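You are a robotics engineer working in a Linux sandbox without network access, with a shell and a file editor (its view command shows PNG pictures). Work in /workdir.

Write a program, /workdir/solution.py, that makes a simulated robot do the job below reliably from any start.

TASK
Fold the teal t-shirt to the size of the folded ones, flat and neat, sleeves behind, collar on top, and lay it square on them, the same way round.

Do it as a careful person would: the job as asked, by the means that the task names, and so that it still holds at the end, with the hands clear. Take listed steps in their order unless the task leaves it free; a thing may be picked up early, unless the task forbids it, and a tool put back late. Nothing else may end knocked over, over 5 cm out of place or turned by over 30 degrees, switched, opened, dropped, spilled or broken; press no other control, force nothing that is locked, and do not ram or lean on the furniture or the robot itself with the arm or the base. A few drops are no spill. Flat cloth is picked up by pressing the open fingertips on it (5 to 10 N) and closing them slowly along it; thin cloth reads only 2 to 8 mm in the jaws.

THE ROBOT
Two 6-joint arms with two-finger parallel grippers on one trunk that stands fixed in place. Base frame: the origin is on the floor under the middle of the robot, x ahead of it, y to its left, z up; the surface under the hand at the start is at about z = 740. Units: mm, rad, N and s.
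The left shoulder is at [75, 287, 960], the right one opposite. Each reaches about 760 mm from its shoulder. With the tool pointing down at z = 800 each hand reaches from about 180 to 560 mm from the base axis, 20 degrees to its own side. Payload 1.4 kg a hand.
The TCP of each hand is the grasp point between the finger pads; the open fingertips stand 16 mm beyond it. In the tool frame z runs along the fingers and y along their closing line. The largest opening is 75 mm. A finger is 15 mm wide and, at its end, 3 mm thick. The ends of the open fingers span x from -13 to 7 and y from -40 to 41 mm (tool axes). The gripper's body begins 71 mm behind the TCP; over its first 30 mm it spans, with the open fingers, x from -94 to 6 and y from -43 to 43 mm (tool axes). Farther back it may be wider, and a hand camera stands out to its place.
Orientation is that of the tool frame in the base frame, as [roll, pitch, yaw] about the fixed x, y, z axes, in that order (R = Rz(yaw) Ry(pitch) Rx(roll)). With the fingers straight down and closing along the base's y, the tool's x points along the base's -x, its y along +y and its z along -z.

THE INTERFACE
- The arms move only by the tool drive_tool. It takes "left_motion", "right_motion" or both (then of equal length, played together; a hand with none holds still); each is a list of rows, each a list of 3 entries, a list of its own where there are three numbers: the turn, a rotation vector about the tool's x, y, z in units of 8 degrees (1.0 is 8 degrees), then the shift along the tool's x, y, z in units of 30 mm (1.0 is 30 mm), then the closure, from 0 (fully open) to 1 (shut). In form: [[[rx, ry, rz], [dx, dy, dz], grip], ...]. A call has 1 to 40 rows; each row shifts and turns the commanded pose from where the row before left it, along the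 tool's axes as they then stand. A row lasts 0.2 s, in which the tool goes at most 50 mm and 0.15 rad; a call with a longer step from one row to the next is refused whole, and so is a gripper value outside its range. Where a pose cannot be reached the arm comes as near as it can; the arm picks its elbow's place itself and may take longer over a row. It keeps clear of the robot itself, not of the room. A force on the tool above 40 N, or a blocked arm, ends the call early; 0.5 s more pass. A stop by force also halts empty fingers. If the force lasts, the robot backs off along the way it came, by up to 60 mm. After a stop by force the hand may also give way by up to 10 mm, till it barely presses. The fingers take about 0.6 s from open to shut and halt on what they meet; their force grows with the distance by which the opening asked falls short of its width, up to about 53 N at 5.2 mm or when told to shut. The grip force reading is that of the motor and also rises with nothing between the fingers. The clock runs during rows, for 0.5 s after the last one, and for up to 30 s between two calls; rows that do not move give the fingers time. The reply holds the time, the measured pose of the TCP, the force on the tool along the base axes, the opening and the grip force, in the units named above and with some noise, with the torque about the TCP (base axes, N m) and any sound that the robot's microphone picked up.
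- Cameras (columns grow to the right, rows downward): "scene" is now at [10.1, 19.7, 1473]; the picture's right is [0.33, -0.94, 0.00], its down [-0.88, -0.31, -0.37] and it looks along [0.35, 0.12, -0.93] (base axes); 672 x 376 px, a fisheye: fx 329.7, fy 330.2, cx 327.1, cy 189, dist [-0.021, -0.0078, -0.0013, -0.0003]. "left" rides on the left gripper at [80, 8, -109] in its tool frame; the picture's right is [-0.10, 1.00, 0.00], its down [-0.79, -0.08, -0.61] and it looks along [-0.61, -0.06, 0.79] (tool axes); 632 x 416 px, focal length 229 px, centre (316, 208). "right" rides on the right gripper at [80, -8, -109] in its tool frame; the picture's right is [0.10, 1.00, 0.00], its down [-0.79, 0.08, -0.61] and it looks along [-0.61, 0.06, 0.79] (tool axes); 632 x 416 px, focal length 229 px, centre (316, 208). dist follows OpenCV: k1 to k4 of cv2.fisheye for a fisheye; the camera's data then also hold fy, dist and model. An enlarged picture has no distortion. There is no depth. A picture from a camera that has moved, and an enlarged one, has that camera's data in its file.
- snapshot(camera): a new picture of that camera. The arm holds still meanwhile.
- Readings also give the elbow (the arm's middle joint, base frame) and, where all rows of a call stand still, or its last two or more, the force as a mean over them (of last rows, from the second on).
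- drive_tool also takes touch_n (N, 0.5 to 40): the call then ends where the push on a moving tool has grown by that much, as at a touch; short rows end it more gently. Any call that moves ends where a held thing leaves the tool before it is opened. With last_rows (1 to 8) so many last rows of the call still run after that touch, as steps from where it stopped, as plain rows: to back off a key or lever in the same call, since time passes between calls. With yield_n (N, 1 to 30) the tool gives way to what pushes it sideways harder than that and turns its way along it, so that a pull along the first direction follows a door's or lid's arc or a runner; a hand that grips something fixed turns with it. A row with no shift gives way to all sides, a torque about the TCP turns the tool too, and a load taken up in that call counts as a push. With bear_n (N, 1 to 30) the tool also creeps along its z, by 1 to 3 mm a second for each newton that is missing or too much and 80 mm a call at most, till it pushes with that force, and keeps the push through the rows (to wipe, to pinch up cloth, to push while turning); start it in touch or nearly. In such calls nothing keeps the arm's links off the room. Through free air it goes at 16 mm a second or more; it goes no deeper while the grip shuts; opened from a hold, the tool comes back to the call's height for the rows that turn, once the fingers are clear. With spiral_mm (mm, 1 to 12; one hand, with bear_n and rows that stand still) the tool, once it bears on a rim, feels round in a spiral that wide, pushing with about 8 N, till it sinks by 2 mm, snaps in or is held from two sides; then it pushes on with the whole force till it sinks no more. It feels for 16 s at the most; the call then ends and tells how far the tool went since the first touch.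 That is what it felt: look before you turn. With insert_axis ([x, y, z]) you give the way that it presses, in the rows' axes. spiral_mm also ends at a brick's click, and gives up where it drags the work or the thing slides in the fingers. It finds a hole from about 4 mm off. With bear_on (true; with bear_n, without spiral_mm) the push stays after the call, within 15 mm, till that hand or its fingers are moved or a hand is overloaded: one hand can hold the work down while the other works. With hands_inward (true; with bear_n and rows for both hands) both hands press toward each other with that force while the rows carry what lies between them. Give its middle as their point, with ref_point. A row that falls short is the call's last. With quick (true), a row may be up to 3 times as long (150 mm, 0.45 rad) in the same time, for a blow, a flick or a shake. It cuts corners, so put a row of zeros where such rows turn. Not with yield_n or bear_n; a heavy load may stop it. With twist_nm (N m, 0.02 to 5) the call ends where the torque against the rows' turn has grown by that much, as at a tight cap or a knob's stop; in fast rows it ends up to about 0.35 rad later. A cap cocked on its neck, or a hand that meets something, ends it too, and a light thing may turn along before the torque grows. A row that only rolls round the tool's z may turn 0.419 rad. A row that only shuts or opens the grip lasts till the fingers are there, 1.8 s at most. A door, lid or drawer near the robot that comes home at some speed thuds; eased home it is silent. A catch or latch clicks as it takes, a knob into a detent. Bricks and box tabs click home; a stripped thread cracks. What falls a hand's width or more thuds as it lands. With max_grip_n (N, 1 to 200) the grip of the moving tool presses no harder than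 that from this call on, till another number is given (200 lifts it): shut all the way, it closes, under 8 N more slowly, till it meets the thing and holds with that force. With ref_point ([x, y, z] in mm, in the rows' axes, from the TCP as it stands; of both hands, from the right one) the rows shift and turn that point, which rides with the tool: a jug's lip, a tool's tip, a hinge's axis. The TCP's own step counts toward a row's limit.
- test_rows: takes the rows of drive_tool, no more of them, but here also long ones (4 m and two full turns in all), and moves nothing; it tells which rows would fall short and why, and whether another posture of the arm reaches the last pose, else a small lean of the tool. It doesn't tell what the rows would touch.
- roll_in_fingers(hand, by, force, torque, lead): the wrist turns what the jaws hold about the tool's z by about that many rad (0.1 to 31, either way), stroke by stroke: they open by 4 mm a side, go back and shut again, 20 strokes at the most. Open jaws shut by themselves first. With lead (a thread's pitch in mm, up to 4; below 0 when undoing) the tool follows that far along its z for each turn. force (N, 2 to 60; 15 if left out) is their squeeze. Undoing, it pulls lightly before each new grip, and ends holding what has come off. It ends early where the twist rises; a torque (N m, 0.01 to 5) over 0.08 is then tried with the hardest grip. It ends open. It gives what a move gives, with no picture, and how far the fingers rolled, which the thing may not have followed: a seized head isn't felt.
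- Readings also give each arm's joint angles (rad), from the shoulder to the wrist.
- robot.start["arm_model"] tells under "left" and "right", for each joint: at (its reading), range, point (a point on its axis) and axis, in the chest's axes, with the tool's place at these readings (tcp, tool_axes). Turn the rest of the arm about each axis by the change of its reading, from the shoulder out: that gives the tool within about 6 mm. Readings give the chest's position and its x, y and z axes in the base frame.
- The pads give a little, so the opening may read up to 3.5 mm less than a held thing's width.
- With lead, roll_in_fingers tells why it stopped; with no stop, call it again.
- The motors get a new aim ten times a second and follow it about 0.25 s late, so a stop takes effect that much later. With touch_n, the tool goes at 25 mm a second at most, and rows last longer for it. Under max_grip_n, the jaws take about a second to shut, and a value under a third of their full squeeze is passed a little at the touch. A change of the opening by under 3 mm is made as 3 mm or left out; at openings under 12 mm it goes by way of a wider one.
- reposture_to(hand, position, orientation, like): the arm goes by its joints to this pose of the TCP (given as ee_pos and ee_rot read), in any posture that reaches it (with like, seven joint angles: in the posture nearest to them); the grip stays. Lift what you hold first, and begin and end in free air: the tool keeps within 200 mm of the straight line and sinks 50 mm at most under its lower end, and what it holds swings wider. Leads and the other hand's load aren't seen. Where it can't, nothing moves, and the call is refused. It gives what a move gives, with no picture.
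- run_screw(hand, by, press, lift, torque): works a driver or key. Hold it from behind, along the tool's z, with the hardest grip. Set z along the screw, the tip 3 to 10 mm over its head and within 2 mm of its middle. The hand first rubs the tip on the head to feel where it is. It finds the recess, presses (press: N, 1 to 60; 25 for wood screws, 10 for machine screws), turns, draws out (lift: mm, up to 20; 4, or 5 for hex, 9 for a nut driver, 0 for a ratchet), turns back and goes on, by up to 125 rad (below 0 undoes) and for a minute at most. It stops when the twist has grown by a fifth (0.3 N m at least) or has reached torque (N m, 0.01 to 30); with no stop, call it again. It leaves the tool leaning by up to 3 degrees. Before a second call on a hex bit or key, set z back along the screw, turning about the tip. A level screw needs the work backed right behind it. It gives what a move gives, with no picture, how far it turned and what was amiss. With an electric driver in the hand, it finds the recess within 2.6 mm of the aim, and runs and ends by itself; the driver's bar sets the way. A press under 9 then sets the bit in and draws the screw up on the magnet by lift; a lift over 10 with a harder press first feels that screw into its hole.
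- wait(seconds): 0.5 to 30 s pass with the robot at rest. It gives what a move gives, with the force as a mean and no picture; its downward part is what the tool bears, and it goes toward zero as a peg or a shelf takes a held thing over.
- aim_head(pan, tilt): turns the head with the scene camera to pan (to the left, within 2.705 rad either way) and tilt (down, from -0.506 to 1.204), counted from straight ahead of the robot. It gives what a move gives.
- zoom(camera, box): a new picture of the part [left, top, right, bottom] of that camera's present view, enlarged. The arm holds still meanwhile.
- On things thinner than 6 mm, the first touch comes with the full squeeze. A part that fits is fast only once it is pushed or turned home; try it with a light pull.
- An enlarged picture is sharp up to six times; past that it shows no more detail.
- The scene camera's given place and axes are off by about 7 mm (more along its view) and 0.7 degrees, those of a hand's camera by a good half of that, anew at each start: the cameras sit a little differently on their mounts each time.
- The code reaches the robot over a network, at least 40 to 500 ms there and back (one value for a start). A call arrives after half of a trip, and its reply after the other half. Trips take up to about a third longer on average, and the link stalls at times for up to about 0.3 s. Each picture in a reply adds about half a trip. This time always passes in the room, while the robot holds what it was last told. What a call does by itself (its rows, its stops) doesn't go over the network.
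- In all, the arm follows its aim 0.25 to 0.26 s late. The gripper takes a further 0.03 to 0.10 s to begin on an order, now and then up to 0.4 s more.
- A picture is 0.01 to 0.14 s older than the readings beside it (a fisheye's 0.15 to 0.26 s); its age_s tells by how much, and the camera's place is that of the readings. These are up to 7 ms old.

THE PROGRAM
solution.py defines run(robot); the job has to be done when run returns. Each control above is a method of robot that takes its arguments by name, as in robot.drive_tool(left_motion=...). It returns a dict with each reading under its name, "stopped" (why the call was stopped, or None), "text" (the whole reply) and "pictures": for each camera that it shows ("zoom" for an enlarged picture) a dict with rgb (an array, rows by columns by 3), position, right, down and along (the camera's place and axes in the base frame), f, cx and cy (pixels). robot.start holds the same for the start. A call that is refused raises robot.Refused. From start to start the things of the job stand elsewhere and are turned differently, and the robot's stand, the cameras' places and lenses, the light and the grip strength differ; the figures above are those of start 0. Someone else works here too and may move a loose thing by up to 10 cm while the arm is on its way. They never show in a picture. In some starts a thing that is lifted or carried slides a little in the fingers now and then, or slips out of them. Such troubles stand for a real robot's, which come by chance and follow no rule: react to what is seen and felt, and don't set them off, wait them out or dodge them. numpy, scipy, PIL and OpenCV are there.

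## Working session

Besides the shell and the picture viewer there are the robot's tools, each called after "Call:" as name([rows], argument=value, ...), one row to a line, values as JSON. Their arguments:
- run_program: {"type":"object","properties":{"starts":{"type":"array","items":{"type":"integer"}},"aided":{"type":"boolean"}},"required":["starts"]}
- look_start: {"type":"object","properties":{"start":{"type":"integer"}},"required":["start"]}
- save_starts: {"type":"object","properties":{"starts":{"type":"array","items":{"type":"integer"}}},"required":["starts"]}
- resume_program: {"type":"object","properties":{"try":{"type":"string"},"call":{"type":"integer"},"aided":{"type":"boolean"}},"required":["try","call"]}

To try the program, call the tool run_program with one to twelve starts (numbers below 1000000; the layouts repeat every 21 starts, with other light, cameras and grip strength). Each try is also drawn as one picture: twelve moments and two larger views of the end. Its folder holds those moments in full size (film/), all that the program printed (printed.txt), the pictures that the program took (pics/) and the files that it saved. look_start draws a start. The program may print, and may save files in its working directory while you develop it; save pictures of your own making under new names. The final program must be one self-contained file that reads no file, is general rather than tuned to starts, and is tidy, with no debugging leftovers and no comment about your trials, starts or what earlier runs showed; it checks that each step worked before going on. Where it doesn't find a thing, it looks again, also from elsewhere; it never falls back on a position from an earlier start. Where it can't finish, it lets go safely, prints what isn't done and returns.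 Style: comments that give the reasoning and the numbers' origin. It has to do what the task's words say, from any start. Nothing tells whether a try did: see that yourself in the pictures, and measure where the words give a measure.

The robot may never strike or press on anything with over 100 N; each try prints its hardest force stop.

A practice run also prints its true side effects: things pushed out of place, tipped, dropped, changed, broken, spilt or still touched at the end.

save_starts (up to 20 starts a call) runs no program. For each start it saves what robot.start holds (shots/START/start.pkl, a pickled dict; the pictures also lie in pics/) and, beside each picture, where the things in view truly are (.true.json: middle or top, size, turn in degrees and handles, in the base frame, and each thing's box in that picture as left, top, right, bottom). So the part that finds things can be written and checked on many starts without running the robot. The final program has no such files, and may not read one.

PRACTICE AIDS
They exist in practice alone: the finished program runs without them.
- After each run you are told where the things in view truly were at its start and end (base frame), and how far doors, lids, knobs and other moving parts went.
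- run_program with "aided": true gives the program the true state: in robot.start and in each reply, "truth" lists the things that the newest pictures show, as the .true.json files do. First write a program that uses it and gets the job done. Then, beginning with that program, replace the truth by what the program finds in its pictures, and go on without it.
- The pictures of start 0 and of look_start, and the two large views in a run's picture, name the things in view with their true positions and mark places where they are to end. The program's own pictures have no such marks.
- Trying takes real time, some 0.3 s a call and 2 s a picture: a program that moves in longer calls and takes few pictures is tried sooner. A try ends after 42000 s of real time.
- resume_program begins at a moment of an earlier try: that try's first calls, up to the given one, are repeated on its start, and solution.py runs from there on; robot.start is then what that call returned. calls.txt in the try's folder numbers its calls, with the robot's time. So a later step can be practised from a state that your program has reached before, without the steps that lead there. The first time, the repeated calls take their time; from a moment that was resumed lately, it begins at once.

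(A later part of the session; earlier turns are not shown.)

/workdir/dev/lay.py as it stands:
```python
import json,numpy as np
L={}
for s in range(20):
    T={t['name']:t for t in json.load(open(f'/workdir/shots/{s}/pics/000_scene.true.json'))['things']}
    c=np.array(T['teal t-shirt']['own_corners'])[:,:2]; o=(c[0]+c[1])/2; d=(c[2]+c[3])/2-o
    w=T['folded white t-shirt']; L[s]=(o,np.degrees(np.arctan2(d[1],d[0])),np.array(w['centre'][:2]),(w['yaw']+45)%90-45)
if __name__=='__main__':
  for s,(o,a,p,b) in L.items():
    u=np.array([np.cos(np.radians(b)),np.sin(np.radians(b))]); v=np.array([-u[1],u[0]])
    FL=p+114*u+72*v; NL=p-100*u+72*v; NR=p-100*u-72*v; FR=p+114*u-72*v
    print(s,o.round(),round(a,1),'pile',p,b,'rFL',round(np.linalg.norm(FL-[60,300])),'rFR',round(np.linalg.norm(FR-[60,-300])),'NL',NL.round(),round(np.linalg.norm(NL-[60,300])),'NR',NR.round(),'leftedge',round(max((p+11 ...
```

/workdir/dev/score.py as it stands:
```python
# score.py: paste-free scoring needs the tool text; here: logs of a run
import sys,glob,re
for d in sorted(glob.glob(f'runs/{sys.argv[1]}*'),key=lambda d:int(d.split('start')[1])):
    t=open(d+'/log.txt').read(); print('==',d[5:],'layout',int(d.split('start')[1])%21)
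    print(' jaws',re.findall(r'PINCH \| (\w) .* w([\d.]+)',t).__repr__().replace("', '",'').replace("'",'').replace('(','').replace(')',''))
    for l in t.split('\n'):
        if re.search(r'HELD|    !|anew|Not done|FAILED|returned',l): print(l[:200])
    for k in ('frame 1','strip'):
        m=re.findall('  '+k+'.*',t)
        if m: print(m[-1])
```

```bash
cd /workdir; sed -n 720,1120p dev/final.py; cat dev/hooks.py
```

```text
            shift = np.array([min(self.hem_x - x, 0), max(15 - y, 0), 0])
            # Cloth can only be pulled, so the fingers press near the edge that leads.
            lead = frame.local(frame.origin + shift) / np.linalg.norm(shift)
            point = frame.at(238 + 180 * lead[0], (self.half_width - 31) * lead[1])
            self.slide('left', point, CLOTH, 0, shift, 0, force=7)
        self.look(CLOTH - 1, 2)

    def hold_right_edge(self, frame, near, far, z):
        """Pinches the right edge near the hem with the left hand and farther up with the right.

        The jaws close across the edge; near and far are (u, distance from the middle line) of
        their middles. Gives the same for where they came down.
        """
        def pinch(h, u, v):
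            spot = (frame.at(u, -v), (frame.angle, 0, 0), frame.v)
            landed = self.pinch({h: spot}, z, opening=40, force=8, good=2., least=1.5)
            return frame.local(landed[h]) * [1, -1]

        arms = self.arms
        held = {'left': pinch('left', *near)}
        # The left hand leans over toward its own side, out of the right arm's way.
        tip, axes = arms.planned('left')
        lean = (frame.angle + 5, 5, -38) - angles(axes)
        arms.must(arms.plan({'left': [(tip + 14 * UP * t, angles(axes) + lean * t, 0)
                                      for t in fractions(4)]}))
        held['right'] = pinch('right', *far)
        return held

    def swing(self, frame, arc, sweep):
        """Drags the held edge to arc(hand, 0), carries it to arc(hand, 1) and lets it go."""
        arms = self.arms
        wish = {'left': np.array([frame.angle + 5, 5, -38]), 'right': np.array([frame.angle, 0, 10])}
        n = int(max(np.linalg.norm(arc('right', 0) - arms.planned('right')[0]) / 14, 6))
        drag = {}
        for h in HANDS:
            tip, axes = arms.planned(h)
            drag[h] = [(tip + (arc(h, 0) - tip) * [t, t, min(1, 3 * t)],
                        angles(axes) + (wish[h] - angles(axes)) * min(1, n * t / 6), 0)
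                       for t in fractions(n)]
        drag = arms.plan(drag)
        over = arms.plan({h: [(arc(h, t), wish[h], 0) for t in fractions(20)] for h in HANDS})
        arms.must(drag)
        arms.settle(drag, tolerance=6, tries=1)
        self.check_hold()
        arms.must(over)
        if not all(map(arms.holds, HANDS)):
            arms.must({h: over[h][::-1] for h in HANDS})  # the other hand takes the fold back
            self.check_hold()
        arms.settle(over, tries=1)
        # The opened fingers sink and sweep on to the left, which draws the pinched edge flat.
        away = {}
        for h in HANDS:
            tip, axes = arms.planned(h)
            moves = [(sweep * frame.v - 12 * UP) * t for t in (0, *np.linspace(.1, 1, 7))]
            moves += [sweep * frame.v + 45 * UP * t for t in (.5, 1)]
            away[h] = [(tip + move, angles(axes), 30) for move in moves]
        away = arms.plan(away)
        for part in (slice(1), slice(1, 8), slice(8, None)):
            arms.drive({h: away[h][part] for h in HANDS})
        arms.park()

    def fold_side(self):
        """Folds the right side in, by its hem and its sleeve."""
        self.place_shirt()
        frame = flat_frame(self.shirt, -1, self.half_width)
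        uv = frame.local(self.shirt.points)
        sleeve = uv[uv[:, 1] < uv[:, 1].min() + 3].mean(0)
        # With the jaws' middle 8 mm in, the outer finger comes down on the table and scoops up
        # both plies. The sleeve ends in a point, so there it is more.
        held = self.hold_right_edge(frame, (38, self.half_width - 8),
                                    (sleeve[0] - 8, -sleeve[1] - 15), CLOTH)
        # The crease rolls outward by 13 mm when it is pinched and let go in the next step.
        crease = self.pile_size[1] / 2 - 13
        # Shutting draws the cloth in to the inner finger, 18 mm. The bend takes up a little too.
        start = {h: held[h][1] - 18 for h in HANDS}
        radius = {'left': max(start['left'] - crease - 4, 8), 'right': start['right'] - crease - 14}
        # A first pull of 20 mm or more to the right takes the slack out.
        goal = Frame((frame.origin[0], min(frame.origin[1] - 20, 50)), frame.angle)

        def arc(h, t):
            t = .1 + .9 * t
            return goal.at(held[h][0], radius[h] * (1 - np.cos(np.pi * t)) - start[h],
                           CLOTH + 18 + 17 * t + (.85 * radius[h] + 8) * np.sin(np.pi * t))

        self.swing(goal, arc, sweep=70)

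    def roll_over(self):
        """Carries the crease over to the left, so that both sides come to lie under the front."""
        shirt = self.look(CLOTH + 1, 6)
        frame = flat_frame(shirt, 1, self.half_width)
        length = frame.local(shirt.points)[:, 0].max()
        us = (45, length - 72)  # clear of the hem's and the shoulder's corner
        creases = [-shirt.across(frame, u)[0] for u in us]
        wanted = self.pile_size[1] / 2 - 23
        if max(abs(crease - wanted) for crease in creases) > 35:
            raise Trouble("the first side isn't folded in straight")
        held = self.hold_right_edge(frame, *((u, c - 8) for u, c in zip(us, creases)), CLOTH + 2)
        goal = Frame((self.hem_x, -20), 0)  # where the strip is to lie: between the two hands

        def arc(h, t):
            # The shirt is first dragged 154 mm to the right, which is as far as the roll brings it
            # back. The hands then go round the new crease, from 70 mm up to 50 mm up. Where the
            # first crease lies far out they stop sooner, so that the strip keeps its width.
            crease = held[h][1] + 8
            radius = crease + 65
            ends = np.arcsin(70 / radius), np.pi - np.arcsin(50 / radius)
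            angle = np.interp(t, (0, 1), ends)
            stop = crease - 25 - 1.5 * np.clip(creases[1] - wanted, -5, 15)
            v = np.interp(-np.cos(angle), -np.cos(ends), (-154 - crease, stop))
            return goal.at(held[h][0], v, CLOTH + radius * np.sin(angle))

        self.swing(goal, arc, sweep=50)

    def see_strip(self):
        """The strip's frame, after a check that the front is up and nothing stands out."""
        shirt = self.look(CLOTH + 3, 10)
        frame = strip_frame(shirt)
        widths = [np.ptp(shirt.across(frame, -u)) for u in (60, 120, 180, 240)]
        self.strip_width = np.mean(widths[:2])
        if not len(shirt.sun) or max(abs(w - self.pile_size[1]) for w in widths) > 45:
            raise Trouble("the shirt isn't rolled over into a strip of the pile's width")
        return frame

    # ------------------------------------------------------------------------------ onto the pile

    def slide_pile(self, goal):
        """Slides the bare pile by its top to the frame that goal(pile) gives."""
        for _ in range(3):
            pile = self.pile
            to = goal(pile)
            shift = to.origin - pile.origin
            if abs(shift[0]) < 12 and abs(shift[1]) < 15:
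                return
            # It turns only while it slides, by about a degree in 5 mm, and a little short.
            most = np.linalg.norm(shift) / 5
            turn = np.clip(to.angle - pile.angle, -most, most)
            shift = goal(Frame(pile.origin, pile.angle + turn)).origin - pile.origin
            point = pile.origin + [max(0, 300 - pile.origin[0]), 0, 0]  # clear of the plate
            self.slide('right', point, PILE_TOP, pile.angle, shift, 1.15 * turn, force=9)
            self.see_pile()

    def fetch_pile(self):
        """Brings the pile within the left hand's reach, beside the strip."""
        self.see_pile()
        self.see_strip()
        length, width = self.pile_size
        # The plate may hide the near end, so the pile's place is noted by the far one.
        self.home = self.home or Frame(self.pile.at(length / 2, 0), self.pile.angle)
        beside_strip = self.shirt.points[:, 1].min() - width / 2 - 18

        def goal(pile):
            # The left hand has to pass the plate at the near end, and to reach 715 mm from its
            # base at most at the far one. Right of y = -330 its wrist meets the robot's body.
            x, y, _ = pile.origin
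            to = Frame((max(x, self.hem_x + 150), y), pile.angle)
            hand = to.at(140, 65) - BASE['left']
            reached = max(y - hand[1] - np.sqrt(max(715 ** 2 - hand[0] ** 2, 0)), -330, y)
            return Frame((to.origin[0], min(reached, beside_strip)), np.clip(pile.angle, -4, 6))

        self.slide_pile(goal)

    def lay(self):
        """Lifts the strip by its waist and lays it on the pile, folded in two."""
        arms = self.arms
        self.see_pile()
        pile, strip = self.pile, self.see_strip()
        # The bend takes 4 mm of the upper half, and the collar's points may stand 5 mm proud.
        upper = self.pile_size[0] + 9
        edges = self.shirt.across(strip, -upper)
        # Some 30 mm in, the fingers take the turned-in sides along: four plies, over 5 mm.
        # Wide jaws gather enough cloth for the fold to hang from.
        inset = {'left': edges[1] - 27, 'right': edges[0] + 29}
        spots = {h: (strip.at(-upper, inset[h]), (strip.angle - 90, WAIST_PITCH[h], 0),
                     -SIDE[h] * strip.v) for h in HANDS}
        landed = self.pinch(spots, CLOTH + 3, opening=68, force=10, good=5., least=2.7)
        left, right = (arms.planned(h)[0] for h in HANDS)
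        middle, shut = (left + right) / 2, np.linalg.norm(left - right) / 2
        taut = np.linalg.norm(landed['left'] - landed['right']) / 2 + SPREAD
        # Stretched out to the right, the arms bring the shirt down about 8 mm too far that way.
        aside = strip.local((landed['left'] + landed['right']) / 2)[1] - edges.mean() + 8

        def both(steps):
            """Paths from (middle, direction, half the gap, further outward pitch, roll)."""
            return arms.plan({h: [(Frame(point, angle).at(0, SIDE[h] * gap, point[2]),
                                   (angle - 90, WAIST_PITCH[h] + SIDE[h] * splay, roll), 0)
                                  for point, angle, gap, splay, roll in steps] for h in HANDS},
                             LOOSE_ROLL)

        # Pitching 20 degrees further out, the fingers hold up the cloth beside them, so that the
        # sides hang straight. The jaws have gathered half their opening from each half.
        hang = upper - 34 + 15
        high = np.array([*middle[:2], PILE_TOP + hang + 30])
        lift = both([(middle + (high - middle) * t, strip.angle, np.interp(t, (0, .3), (shut, taut)),
                      np.interp(t, (.15, .6), (0, 20)), 30 * t) for t in fractions(17)])
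        arms.track({h: lift[h][:3] for h in HANDS})  # from 50 mm up it can still be put back
        self.check_hold()
        arms.track({h: lift[h][3:] for h in HANDS}, parts=2)
        self.check_hold()

        def laying(t):
            # The ends are set down at the far edge and bend away from the robot. The hands then
            # sink as they come back, and end high enough not to drag the pile along. Rather too
            # far out than too near, since cloth can be pulled into line but not pushed.
            knots = (0, .14, .27, .52, .78, 1)
            u = np.interp(t, knots, (30, 24, 4, -56, -126, -194)) + self.pile_size[0] / 2
            z = np.interp(t, knots, (hang + 30, hang - 38, hang - 59, hang - 101, 74, 40))
            return pile.at(u, aside, PILE_TOP + z)

        n = 4 + int(np.linalg.norm(laying(0) - high) / 14)
        carry = both([(high + (laying(0) - high) * t, strip.angle + (pile.angle - strip.angle) * t,
                       taut, 20, 30) for t in fractions(n)])
        arms.track(carry, parts=1 + n // 8)
        arms.settle(carry, tolerance=4)  # with one hand lower, the shirt would come down askew
        self.check_hold()
        self.on_pile = True
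        down = both([(laying(t), pile.angle, taut, 20, np.interp(t, (.3, .9), (30, 10)))
                     for t in fractions(24)])
        arms.track(down, parts=4)
        self.align()
        self.release()

    def align(self):
        """Drags the folded shirt into line with the pile. It follows only while it is pulled."""
        arms, pile = self.arms, self.pile
        heights = {h: arms.actual(h)[0][2] for h in HANDS}
        for _ in range(2):
            packet = packet_frame(self.look_on_pile(), pile, self.pile_size[0] + 5,
                                  self.strip_width + FLARE)
            (u, v), skew = pile.local(packet.origin), packet.angle - pile.angle
            # So little of it shows that 5 mm and 4 degrees of what is measured may be wrong.
            aside, skew = v - np.clip(v, -5, 5), skew - np.clip(skew, -4, 4)
            off = abs(aside) + 2 * abs(skew)  # at its ends, 115 mm out, a degree is 2 mm
            if u < 9 and off < 6:
                return
            pull = np.clip(max(u - 3, off / 2), 0, max(u + 8, 0))
            goal = Frame(packet.origin - pull * pile.u - aside * pile.v, packet.angle - skew)
            turn = rotmat(-np.radians(skew) * UP)
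            ends, moves = {}, {}
            for h in HANDS:
                (tip, axes), (aim, aim_axes) = arms.actual(h), arms.planned(h)
                end = goal.at(*packet.local(tip), heights[h])
                ends[h], moves[h] = [(end, turn @ axes, 0)], [(end + aim - tip, turn @ aim_axes, 0)]
            if not arms.drive(moves, step=6):
                return
            arms.settle(ends, tolerance=4, tries=1)

    def release(self):
        """Sets the fold down and draws the opened fingers out of it, sideways and up."""
        arms, pile = self.arms, self.pile
        arms.drive({h: [(arms.planned(h)[0] - 6 * (UP + pile.u), arms.planned(h)[1], opening)
                        for opening in (0, 10, 20, 28)] for h in HANDS})
        away = {}
        for h in HANDS:
            tip, axes = arms.planned(h)
            moves = [(SIDE[h] * 40 * pile.v + 30 * UP) * t for t in fractions(4)]
            away[h] = [(tip + move, angles(axes), 28) for move in (*moves, moves[-1] + 50 * UP)]
        arms.drive(arms.plan(away, LOOSE_ROLL))
        arms.park()

    # ------------------------------------------------------------------------------ the pile's return

    def push_pile(self, from_left, shift, turn):
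        """Pushes the pile on its left side or its far end, down at the table, under the shirt.

        The two spread fingertips keep it from turning.
        """
        arms, pile, h = self.arms, self.pile, 'right'
        distance = np.linalg.norm(shift)
        way = shift / distance
        length, width = self.pile_size

        def pose(s):
            # The fingers lean, so that the gripper stays off the shirt. The lowest of the pile
            # stands out by up to 9 mm.
            frame = Frame(pile.origin + way * s, pile.angle + turn * np.clip(s / distance, 0, 1))
            if from_left:
                back, wish, opening = (width / 2 + 9) / (way @ frame.v), (frame.angle + 90, -10, 0), 75
            else:
                back, wish, opening = (length / 2 + 7) / (way @ frame.u), (frame.angle, -20, 0), 60
            return frame.origin + way * back + TABLE * UP, wish, opening

        arms.forget_tilt(h)
        start, wish, opening = pose(-45)  # beyond what the hand's reading may be off
        arms.travel({h: (start + 90 * UP, wish, opening)})
        low = arms.plan({h: [(start + 18 * UP, wish, opening)]}, (10, 1, 3))
        arms.must(low, step=20)
        arms.settle(low, tolerance=5, tries=1, mask=(1, 1, 0))
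        arms.stay({h: [opening] * 7}, bear_n=3)
        arms.touched(h, TABLE)
        # The hand trails its aim by about 15 mm here.
        stroke = [pose(-45 + (distance + 60) * t) for t in fractions(7 + distance // 9)]
        arms.drive(arms.plan({h: stroke}, (10, 1, 3)), bear_n=3)
        back = arms.planned(h)[0] - 35 * way
        arms.must(arms.plan({h: [(back + z * UP, *pose(distance)[1:]) for z in (12, 90)]}), step=25)
        arms.park([h])

    def return_pile(self):
        """Puts the pile back; tells whether it is within 40 mm of its place (50 are allowed)."""
        if self.home is None:
            return True
        home = Frame(self.home.at(-self.pile_size[0] / 2, 0), self.home.angle)
        if not self.on_pile:
            self.see_pile()
            self.slide_pile(lambda pile: home)
        for _ in range(4 * self.on_pile):
            pile = self.pile
            u, v = pile.local(home.origin)
            if np.hypot(u, v) < 25 or min(u, v) > -15:
                break
            # A push may go 12 degrees off square and turn the pile by a degree in 15 mm.
            from_left, far = v < u, -min(u, v)
            u, v = np.clip([u, v], [-far, -.22 * far][::-1 if from_left else 1], .22 * far)
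            shift = pile.at(u, v) - pile.origin
            turn = np.clip(home.angle - pile.angle, -far / 15, far / 15)
            # The shirt hides the pile now, so the shirt tells how far the pile has gone.
            before = box_frame(self.look_on_pile().points)
            self.push_pile(from_left, shift, turn)
            self.pile = Frame(pile.origin + shift, pile.angle + turn)
            after = box_frame(self.look_on_pile().points)
            self.pile = Frame(after.at(*before.local(pile.origin)),
                              pile.angle + after.angle - before.angle)
        return np.linalg.norm(self.pile.origin - home.origin) < 40

    # ------------------------------------------------------------------------------ the whole

    def faults(self):
        """What the head camera shows to be amiss with the shirt on the pile."""
        shirt = self.look_on_pile()
        uv = self.pile.local(shirt.points)
        edges = np.array([-uv.min(0), uv.max(0)]) - self.pile_size / 2
        oversize = edges.sum(0)
        print(f'Folded to {np.ptp(uv, axis=0).round()} mm on a pile of {self.pile_size.round()} mm;'
              f' near, right, far and left edge stand out by {edges.ravel().round()} mm.')
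        found = {"the shirt's front isn't on top": not len(shirt.sun),
                 "the shirt isn't within 25 mm of the pile's size": abs(oversize).max() > 25,
                 "the shirt isn't within 25 mm of the pile's edges": abs(edges).max() > 25}
        return [fault for fault, there in found.items() if there]

    def attempt(self, step, trail):
        """Does a step, up to three times. Each step looks afresh at how things lie."""
        for tries_left in (2, 1, 0):
            self.wary = tries_left > 0
            try:
                return step()
            except Again as why:
                if self.on_pile or not tries_left:
                    raise
                print(f'Beginning a step anew: {why}.')
                self.let_go(np.array(trail))


def run(robot):
    job = Job(robot)
    to_right, to_robot = (0, -1, 0), (-.5, 0, 0)
    steps = [('find the shirt and the pile', job.survey, to_right),
             ('fold in the first side', job.fold_side, to_right),
             ('fold under the second side', job.roll_over, to_right),
             ('bring the pile within reach', job.fetch_pile, to_right),
             ('fold the shirt in half onto the pile', job.lay, to_robot)]
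    undone = []
    for k, (_, step, trail) in enumerate(steps):
        try:
            job.attempt(step, trail)
        except Trouble as why:
            undone.append(f"{', '.join(name for name, _, _ in steps[k:])} ({why})")
            break
    try:
        if undone:
            job.let_go()
        else:
            undone += job.faults()
        if not job.attempt(job.return_pile, to_right):
            undone.append("the pile isn't back in its place")
    except Trouble as why:
        undone.append(f'tidying up ({why})')
    print('Not done: ' + '; '.join(undone) + '.' if undone else 'Done.')


# ---- development hooks
import builtins, inspect, os, time
np.set_printoptions(precision=1, suppress=True, linewidth=170)
START = int(os.getcwd().rsplit('start', 1)[1]) if 'start' in os.getcwd() and os.getcwd()[-1].isdigit() else 0
def log(*a):
    with open('log.txt', 'a') as f: builtins.print(*a, file=f)
def print(*a):
    log(*a); builtins.print(*a)
def caller(skip=('call', 'drive', 'must', 'stay', 'look', 'look_on_pile', 'hook', 'track', 'travel', 'caller', 'show')):
    f = inspect.currentframe()
    while f.f_code.co_name in skip or f.f_code.co_name[0] == '<': f = f.f_back
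    return f.f_code.co_name
def show(a, tag, hs=HANDS):
    f = lambda v: ','.join(f'{x:.0f}' for x in v)
    o = f"[{a.n} t={a.state['clock']:.0f}] {tag}"
    for h in hs:
        T, R = a.actual(h); P, S = a.planned(h)
        o += f" | {h[0]} {f(T)} a{f(angles(R))} e{f(T-P)} F{f(a.state[h+'_contact_force'])} w{a.width(h)}"
    log(o)
def wrap(owner, name, after):
    old = owner[name] if isinstance(owner, dict) else getattr(owner, name)
    def hook(*a, **k):
        r = old(*a, **k); after(r, *a, **k); return r
    owner.__setitem__(name, hook) if isinstance(owner, dict) else setattr(owner, name, hook)
def on_call(r, a, name, **k):
    a.n = getattr(a, 'n', 0) + 1
    if name == 'zoom': log('PIC', caller(('call', 'look', 'look_on_pile', 'hook', 'caller', 'on_call')))
    if name == 'drive_tool':
        std = ('clock', 'left_', 'right_', 'chest', 'head pan', 'left joints allow', 'right joints allow', 'hardest', 'stops so')
        for l in r['text'].split('\n'):
            if not l.startswith(std): log('    !', l[:220])
def on_drive(r, a, paths, *_, **k):
    show(a, caller(('drive', 'must', 'stay', 'hook', 'track', 'caller', 'on_drive')) + ('*' if 'bear_n' in k else ''), list(paths))
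def on_touch(r, a, h, z): show(a, 'PINCH', [h])
def on_reg(r, *a): log('   reg', *((r[0], np.degrees(rotvec(r[1]))) if r else ['FAILED']))
def on_pile(r, j): log('  pile', j.pile.origin, round(j.pile.angle, 1), j.pile_size)
def on_flat(r, o, side, hw): log('  frame', side, r.origin, round(r.angle, 1), round(hw, 1), 'v', *[o.across(r, u).round() for u in (45, 200, 380)])
def on_strip(r, j): log('  strip', r.origin, round(r.angle, 1), 'v', *[j.shirt.across(r, -u).round() for u in (400, 320, 240, 120, 60)], 'sun', r.local(j.shirt.sun))
def on_packet(r, o, pile, *a): log('  HELD', pile.local(r.origin), round(r.angle - pile.angle, 1))
def on_push(r, j, *a): log('  pushed', *a, 'from', j.pile.origin)
def on_return(r, j): log('  returned', r, j.pile.origin, round(j.pile.angle), 'home', j.home and j.home.at(-j.pile_size[0] / 2, 0))
wrap(Arms, 'call', on_call); wrap(Arms, 'drive', on_drive); wrap(Arms, 'touched', on_touch)
wrap(globals(), 'register', on_reg); wrap(globals(), 'flat_frame', on_flat); wrap(globals(), 'packet_frame', on_packet)
wrap(Job, 'see_pile', on_pile); wrap(Job, 'see_strip', on_strip); wrap(Job, 'push_pile', on_push); wrap(Job, 'return_pile', on_return)
def on_hold(r, j):
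    a = j.arms
    if caller(('hook', 'caller', 'on_hold')) != 'lay' or a.actual('left')[0][2] < 950: return
    mid = (a.actual('left')[0] + a.actual('right')[0]) / 2
    uv = project(j.scene, [mid + (x, y, z) for x in (-70, 70) for y in (-150, 150) for z in (10, -250)])
    a.call('zoom', camera='scene', box=[int(k) for k in (*np.maximum(uv.min(0), 0), *np.minimum(uv.max(0), [671, 375]))])
wrap(Job, 'check_hold', on_hold)
SPREAD = (7., 13.)[START // 21 % 2]; log('SPREAD', SPREAD)
```

```bash
cd /workdir; python3 dev/lay.py; python3 dev/score.py 039; ls runs | tail -20; cat dev/sub.py
```

```text
0 [190. -12.] 3.0 pile [ 336. -409.] 17.0 rFL 708 rFR 431 NL [ 219. -369.] 688 NR [ 261. -507.] leftedge -285
1 [190.  38.] 3.0 pile [ 289. -291.] -3.0 rFL 629 rFR 346 NL [ 193. -214.] 531 NR [ 185. -358.] leftedge -190
2 [190. -12.] 3.0 pile [ 340. -376.] -18.0 rFL 763 rFR 408 NL [ 267. -277.] 613 NR [ 223. -414.] leftedge -250
3 [216. -22.] 2.9 pile [ 410. -454.] 14.0 rFL 792 rFR 517 NL [ 296. -408.] 746 NR [ 330. -548.] leftedge -334
4 [272.  90.] 6.8 pile [ 415. -307.] -3.0 rFL 718 rFR 473 NL [ 319. -230.] 590 NR [ 311. -374.] leftedge -206
5 [190. -62.] 3.0 pile [ 306. -453.] 15.0 rFL 736 rFR 422 NL [ 191. -409.] 721 NR [ 228. -548.] leftedge -332
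6 [190. -12.] 3.0 pile [ 353. -408.] -15.0 rFL 790 rFR 437 NL [ 275. -313.] 649 NR [ 238. -452.] leftedge -287
7 [296. 120.] 3.1 pile [ 458. -290.] -13.0 rFL 757 rFR 500 NL [ 377. -197.] 590 NR [ 344. -338.] leftedge -172
8 [290.  38.] 3.1 pile [ 478. -333.] 18.0 rFL 731 rFR 553 NL [ 361. -295.] 667 NR [ 405. -432.] leftedge -207
9 [290.  38.] 3.1 pile [ 481. -329.] -13.0 rFL 801 rFR 531 NL [ 400. -236.] 635 NR [ 367. -377.] leftedge -211
10 [276.  94.] 8.0 pile [ 467. -352.] 2.0 rFL 775 rFR 537 NL [ 365. -284.] 658 NR [ 370. -427.] leftedge -253
11 [220.  52.] -0.8 pile [ 337. -369.] -8.0 rFL 732 rFR 411 NL [ 248. -284.] 613 NR [ 228. -426.] leftedge -259
12 [190.  38.] 3.0 pile [ 409. -367.] 9.0 rFL 733 rFR 488 NL [ 299. -312.] 657 NR [ 321. -454.] leftedge -255
13 [190.  88.] 3.0 pile [ 276. -231.] 2.0 rFL 561 rFR 332 NL [ 174. -163.] 476 NR [ 179. -306.] leftedge -132
14 [180.  50.] 0.8 pile [ 304. -371.] -12.0 rFL 726 rFR 378 NL [ 221. -280.] 602 NR [ 191. -421.] leftedge -254
15 [234. -61.] 2.5 pile [ 362. -482.] 13.0 rFL 793 rFR 485 NL [ 248. -434.] 758 NR [ 281. -575.] leftedge -364
16 [240. -12.] 3.0 pile [ 381. -400.] 5.0 rFL 752 rFR 470 NL [ 275. -337.] 672 NR [ 288. -480.] leftedge -295
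17 [240.  88.] 3.0 pile [ 372. -275.] -9.0 rFL 680 rFR 418 NL [ 284. -188.] 537 NR [ 262. -330.] leftedge -163
18 [190. -12.] 3.0 pile [ 287. -370.] -4.0 rFL 698 rFR 368 NL [ 192. -291.] 606 NR [ 182. -435.] leftedge -267
19 [186. -69.] 4.6 pile [ 324. -491.] 11.0 rFL 787 rFR 458 NL [ 212. -439.] 755 NR [ 240. -581.] leftedge -376
== 039_start672 layout 0
 jaws [l0.0, l2.0, r3.9, l3.4, r3.4, l7.0, r6.7, r74.8, r59.9]
  HELD [-11.1   8.7] -1.1
  returned True [ 357.2 -432.2    0. ] 13 home [ 342.9 -419.3    0. ]
Not done: the shirt isn't within 25 mm of the pile's size; the shirt isn't within 25 mm of the pile's edges.
  frame 1 [204.6 -58.6   0. ] 4.0 165.4 v [-76. 166.] [-71. 166.] [-71. 172.]
  strip [628.3 -29.2   0. ] -1.5 v [-94.  96.] [-95.  95.] [-94.  93.] [-92.  92.] [-89.  90.] sun [[-133.2    5.2]]
== 039_start674 layout 2
 jaws [l3.1, r2.6, l3.1, r4.3, l7.2, r7.0, r74.9]
   reg FAILED
Beginning a step anew: the shirt isn't where it was seen.
  HELD [-6.7 13.5] 5.2
  HELD [-7.9  7.9] 8.0
  returned True [ 335.3 -377.3    0. ] -6 home [ 332.4 -367.6    0. ]
  frame 1 [197.1 -34.3   0. ] 3.2 165.2 v [-69. 166.] [-70. 165.] [-70. 177.]
  strip [628.4 -26.3   0. ] 0.4 v [-92.  94.] [-92.  92.] [-92.  91.] [-90.  91.] [-88.  89.] sun [[-137.     6.1]]
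== 039_start676 layout 4
 jaws [l3.1, r2.5, l3.6, r4.2, l6.7, r6.9, r74.5]
  HELD [-11.8   0.8] 4.9
  returned True [ 405.1 -310.6    0. ] -4 home [ 407.7 -304.9    0. ]
  frame 1 [203.2  49.2   0. ] 5.0 164.7 v [-68. 165.] [-76. 165.] [-76. 197.]
  strip [638.3 -41.8   0. ] -1.9 v [-89.  92.] [-90.  90.] [-89.  90.] [-86.  85.] [-83.  82.] sun [[-133.2   -5.8]]
== 039_start679 layout 7
 jaws [l3.1, r1.9, r2.7, l2.4, r2.7, l6.3, r7.1]
    ! stopped in row 10 (left hand): the held thing left the tool; the commanded pose is now the measured one
    ! left hand out of reach, approached as far as the arm can: row 1 (row 1: the arm is stretched; short by 9.0 mm and 0.035 rad)
Beginning a step anew: a move was cut short.
Not done: fold the shirt in half onto the pile (the pile of folded shirts isn't found); tidying up (the pile of folded shirts isn't found).
  frame 1 [261.2  43.8   0. ] 0.4 165.0 v [-59. 165.] [-72. 165.] [-76. 201.]
  strip [695.6 -36.1   0. ] 0.6 v [-77.  78.] [-81.  82.] [-85.  84.] [-85.  86.] [-84.  85.] sun [[-129.2   -4.3]]
== 039_start685 layout 13
 jaws [l3.4, r4.0, l4.7, r2.8, l5.6, r6.2, r60.1, r60.1]
  HELD [-4.8  7.1] -1.7
    ! stopped in row 11 (right hand): the force on the tool passed its limit at 40 N (the readings are from after the stop); the commanded pose is now the measured one
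  returned True [ 271.9 -239.7    0. ] 4 home [ 262.6 -231.     0. ]
  frame 1 [187.5  44.6   0. ] 2.3 163.1 v [-70. 164.] [-74. 163.] [-78. 170.]
  strip [618.2 -33.8   0. ] 0.2 v [-89.  94.] [-88.  87.] [-85.  86.] [-86.  85.] [-86.  84.] sun [[-126.6   -3.5]]
== 039_start687 layout 15
 jaws [l2.6, r2.6, l3.2, r3.8, l7.0, r7.2, r75.1]
  HELD [6.9 4.6] -2.7
  returned True [ 377.7 -506.9    0. ] 10 home [ 361.3 -495.1    0. ]
  frame 1 [213.1 -55.8   0. ] 9.1 165.5 v [-72. 166.] [-74. 166.] [-87. 181.]
  strip [630.  -24.6   0. ] 2.9 v [-83.  87.] [-87.  86.] [-92.  91.] [-94.  94.] [-94.  94.] sun [[-131.9    2.2]]
== 039_start694 layout 1
 jaws [l2.4, r5.0, l2.4, r3.6, l6.5, r7.4]
    ! left hand out of reach, approached as far as the arm can: row 5 (row 5: the arm is stretched; short by 7.0 mm and 0.017 rad)
Beginning a step anew: a move was cut short.
Not done: fold the shirt in half onto the pile (the pile of folded shirts isn't found); tidying up (the pile of folded shirts isn't found).
  frame 1 [194.7  11.2   0. ] 1.7 164.3 v [-72. 165.] [-74. 164.] [-76. 178.]
  strip [630.  -24.8   0. ] 2.3 v [-76.  69.] [-83.  84.] [-88.  90.] [-92.  92.] [-93.  89.] sun [[-130.5   -3.4]]
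== 039_start696 layout 3
 jaws [l2.7, r4.3, l2.0, r3.9, l6.2, r7.0]
    ! left hand out of reach, approached as far as the arm can: row 5 (row 5: the arm is stretched; short by 4.0 mm and 0.0 rad)
Beginning a step anew: a move was cut short.
Not done: fold the shirt in half onto the pile (the pile of folded shirts isn't found); tidying up (the pile of folded shirts isn't found).
  frame 1 [225.1 -52.9   0. ] 8.1 164.1 v [-69. 165.] [-74. 164.] [-88. 163.]
  strip [631.1 -42.9   0. ] 2.8 v [-71.  73.] [-77.  79.] [-82.  80.] [-84.  87.] [-86.  84.] sun [[-134.8  -15.5]]
== 039_start701 layout 8
 jaws [l3.2, r2.2, l4.2, r4.2, l7.4, r6.7, r74.9]
  HELD [-6.4 -8.1] -1.4
  returned True [ 492.2 -333.1    0. ] 16 home [ 476.9 -332.7    0. ]
  frame 1 [248.2 -11.8   0. ] 6.0 164.5 v [-61. 165.] [-69. 165.] [-72. 197.]
  strip [687.5 -26.5   0. ] 0.7 v [-82.  84.] [-84.  85.] [-85.  85.] [-84.  86.] [-84.  82.] sun [[-126.8    5.6]]
== 039_start703 layout 10
 jaws [l2.5, r2.8, l2.0, r4.5, l3.4, r6.7, l4.2, r75.0]
  HELD [  8.9 -13.8] -8.1
  HELD [10.9 -8.9] -1.4
  returned True [ 461.4 -348.1    0. ] -7 home [ 468.5 -346.     0. ]
Not done: the shirt isn't within 25 mm of the pile's size; the shirt isn't within 25 mm of the pile's edges.
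  frame 1 [259.2  49.8   0. ] 7.8 163.4 v [-81. 164.] [-78. 164.] [-69. 193.]
  strip [700.2 -37.9   0. ] -0.3 v [-94.  85.] [-89.  94.] [-88.  95.] [-86.  84.] [-83.  82.] sun [[-120.1   -3.4]]
== 039_start707 layout 14
 jaws [l2.5, r4.0, l4.3, r4.7, l7.2, r6.8, r59.8, r74.9]
   reg FAILED
Beginning a step anew: the shirt isn't where it was seen.
   reg FAILED
Beginning a step anew: the shirt isn't where it was seen.
   reg FAILED
  HELD [-11.   16.9] 10.3
  HELD [-16.3  12.7] 9.6
  returned True [ 295.9 -369.8    0. ] -8 home [ 299.9 -359.3    0. ]
Not done: the shirt isn't within 25 mm of the pile's edges.
  frame 1 [194.3  28.4   0. ] -1.0 161.9 v [-69. 161.] [-71. 162.] [-73. 169.]
  strip [641.1 -29.6   0. ] 0.1 v [-94.  94.] [-92.  94.] [-92.  92.] [-88.  88.] [-84.  87.] sun [[-136.    -2.6]]
== 039_start713 layout 20
 jaws [l2.4, r2.9, l2.2, r4.4, l4.0, r6.2, l4.2, r75.0]
  HELD [-0.5 19.8] 2.0
  HELD [-10.1  12.4] 6.6
  returned True [ 324.9 -376.4    0. ] -9 home [ 323.3 -375.8    0. ]
Not done: the shirt isn't within 25 mm of the pile's size; the shirt isn't within 25 mm of the pile's edges.
  frame 1 [199.7   7.7   0. ] 2.0 162.4 v [-78. 163.] [-80. 163.] [-80. 181.]
  strip [635.  -43.4   0. ] -0.1 v [-86.  83.] [-87.  88.] [-88.  93.] [-86.  86.] [-85.  79.] sun [[-127.2   -9.8]]
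035_start641
035_start654
035_start659
035_start667
036_start620
037_start596
038_start681
038_start691
039_start672
039_start674
039_start676
039_start679
039_start685
039_start687
039_start694
039_start696
039_start701
039_start703
039_start707
039_start713
def sub(old,new,f='/workdir/dev/final.py'):
    s=open(f).read(); assert s.count(old)==1,(s.count(old),old[:60]); open(f,'w').write(s.replace(old,new))
def between(a,b,new,f='/workdir/dev/final.py'):
    s=open(f).read(); assert s.count(a)==1,a; i=s.index(a); k=s.index(b,i); open(f,'w').write(s[:i]+new+s[k:])
```

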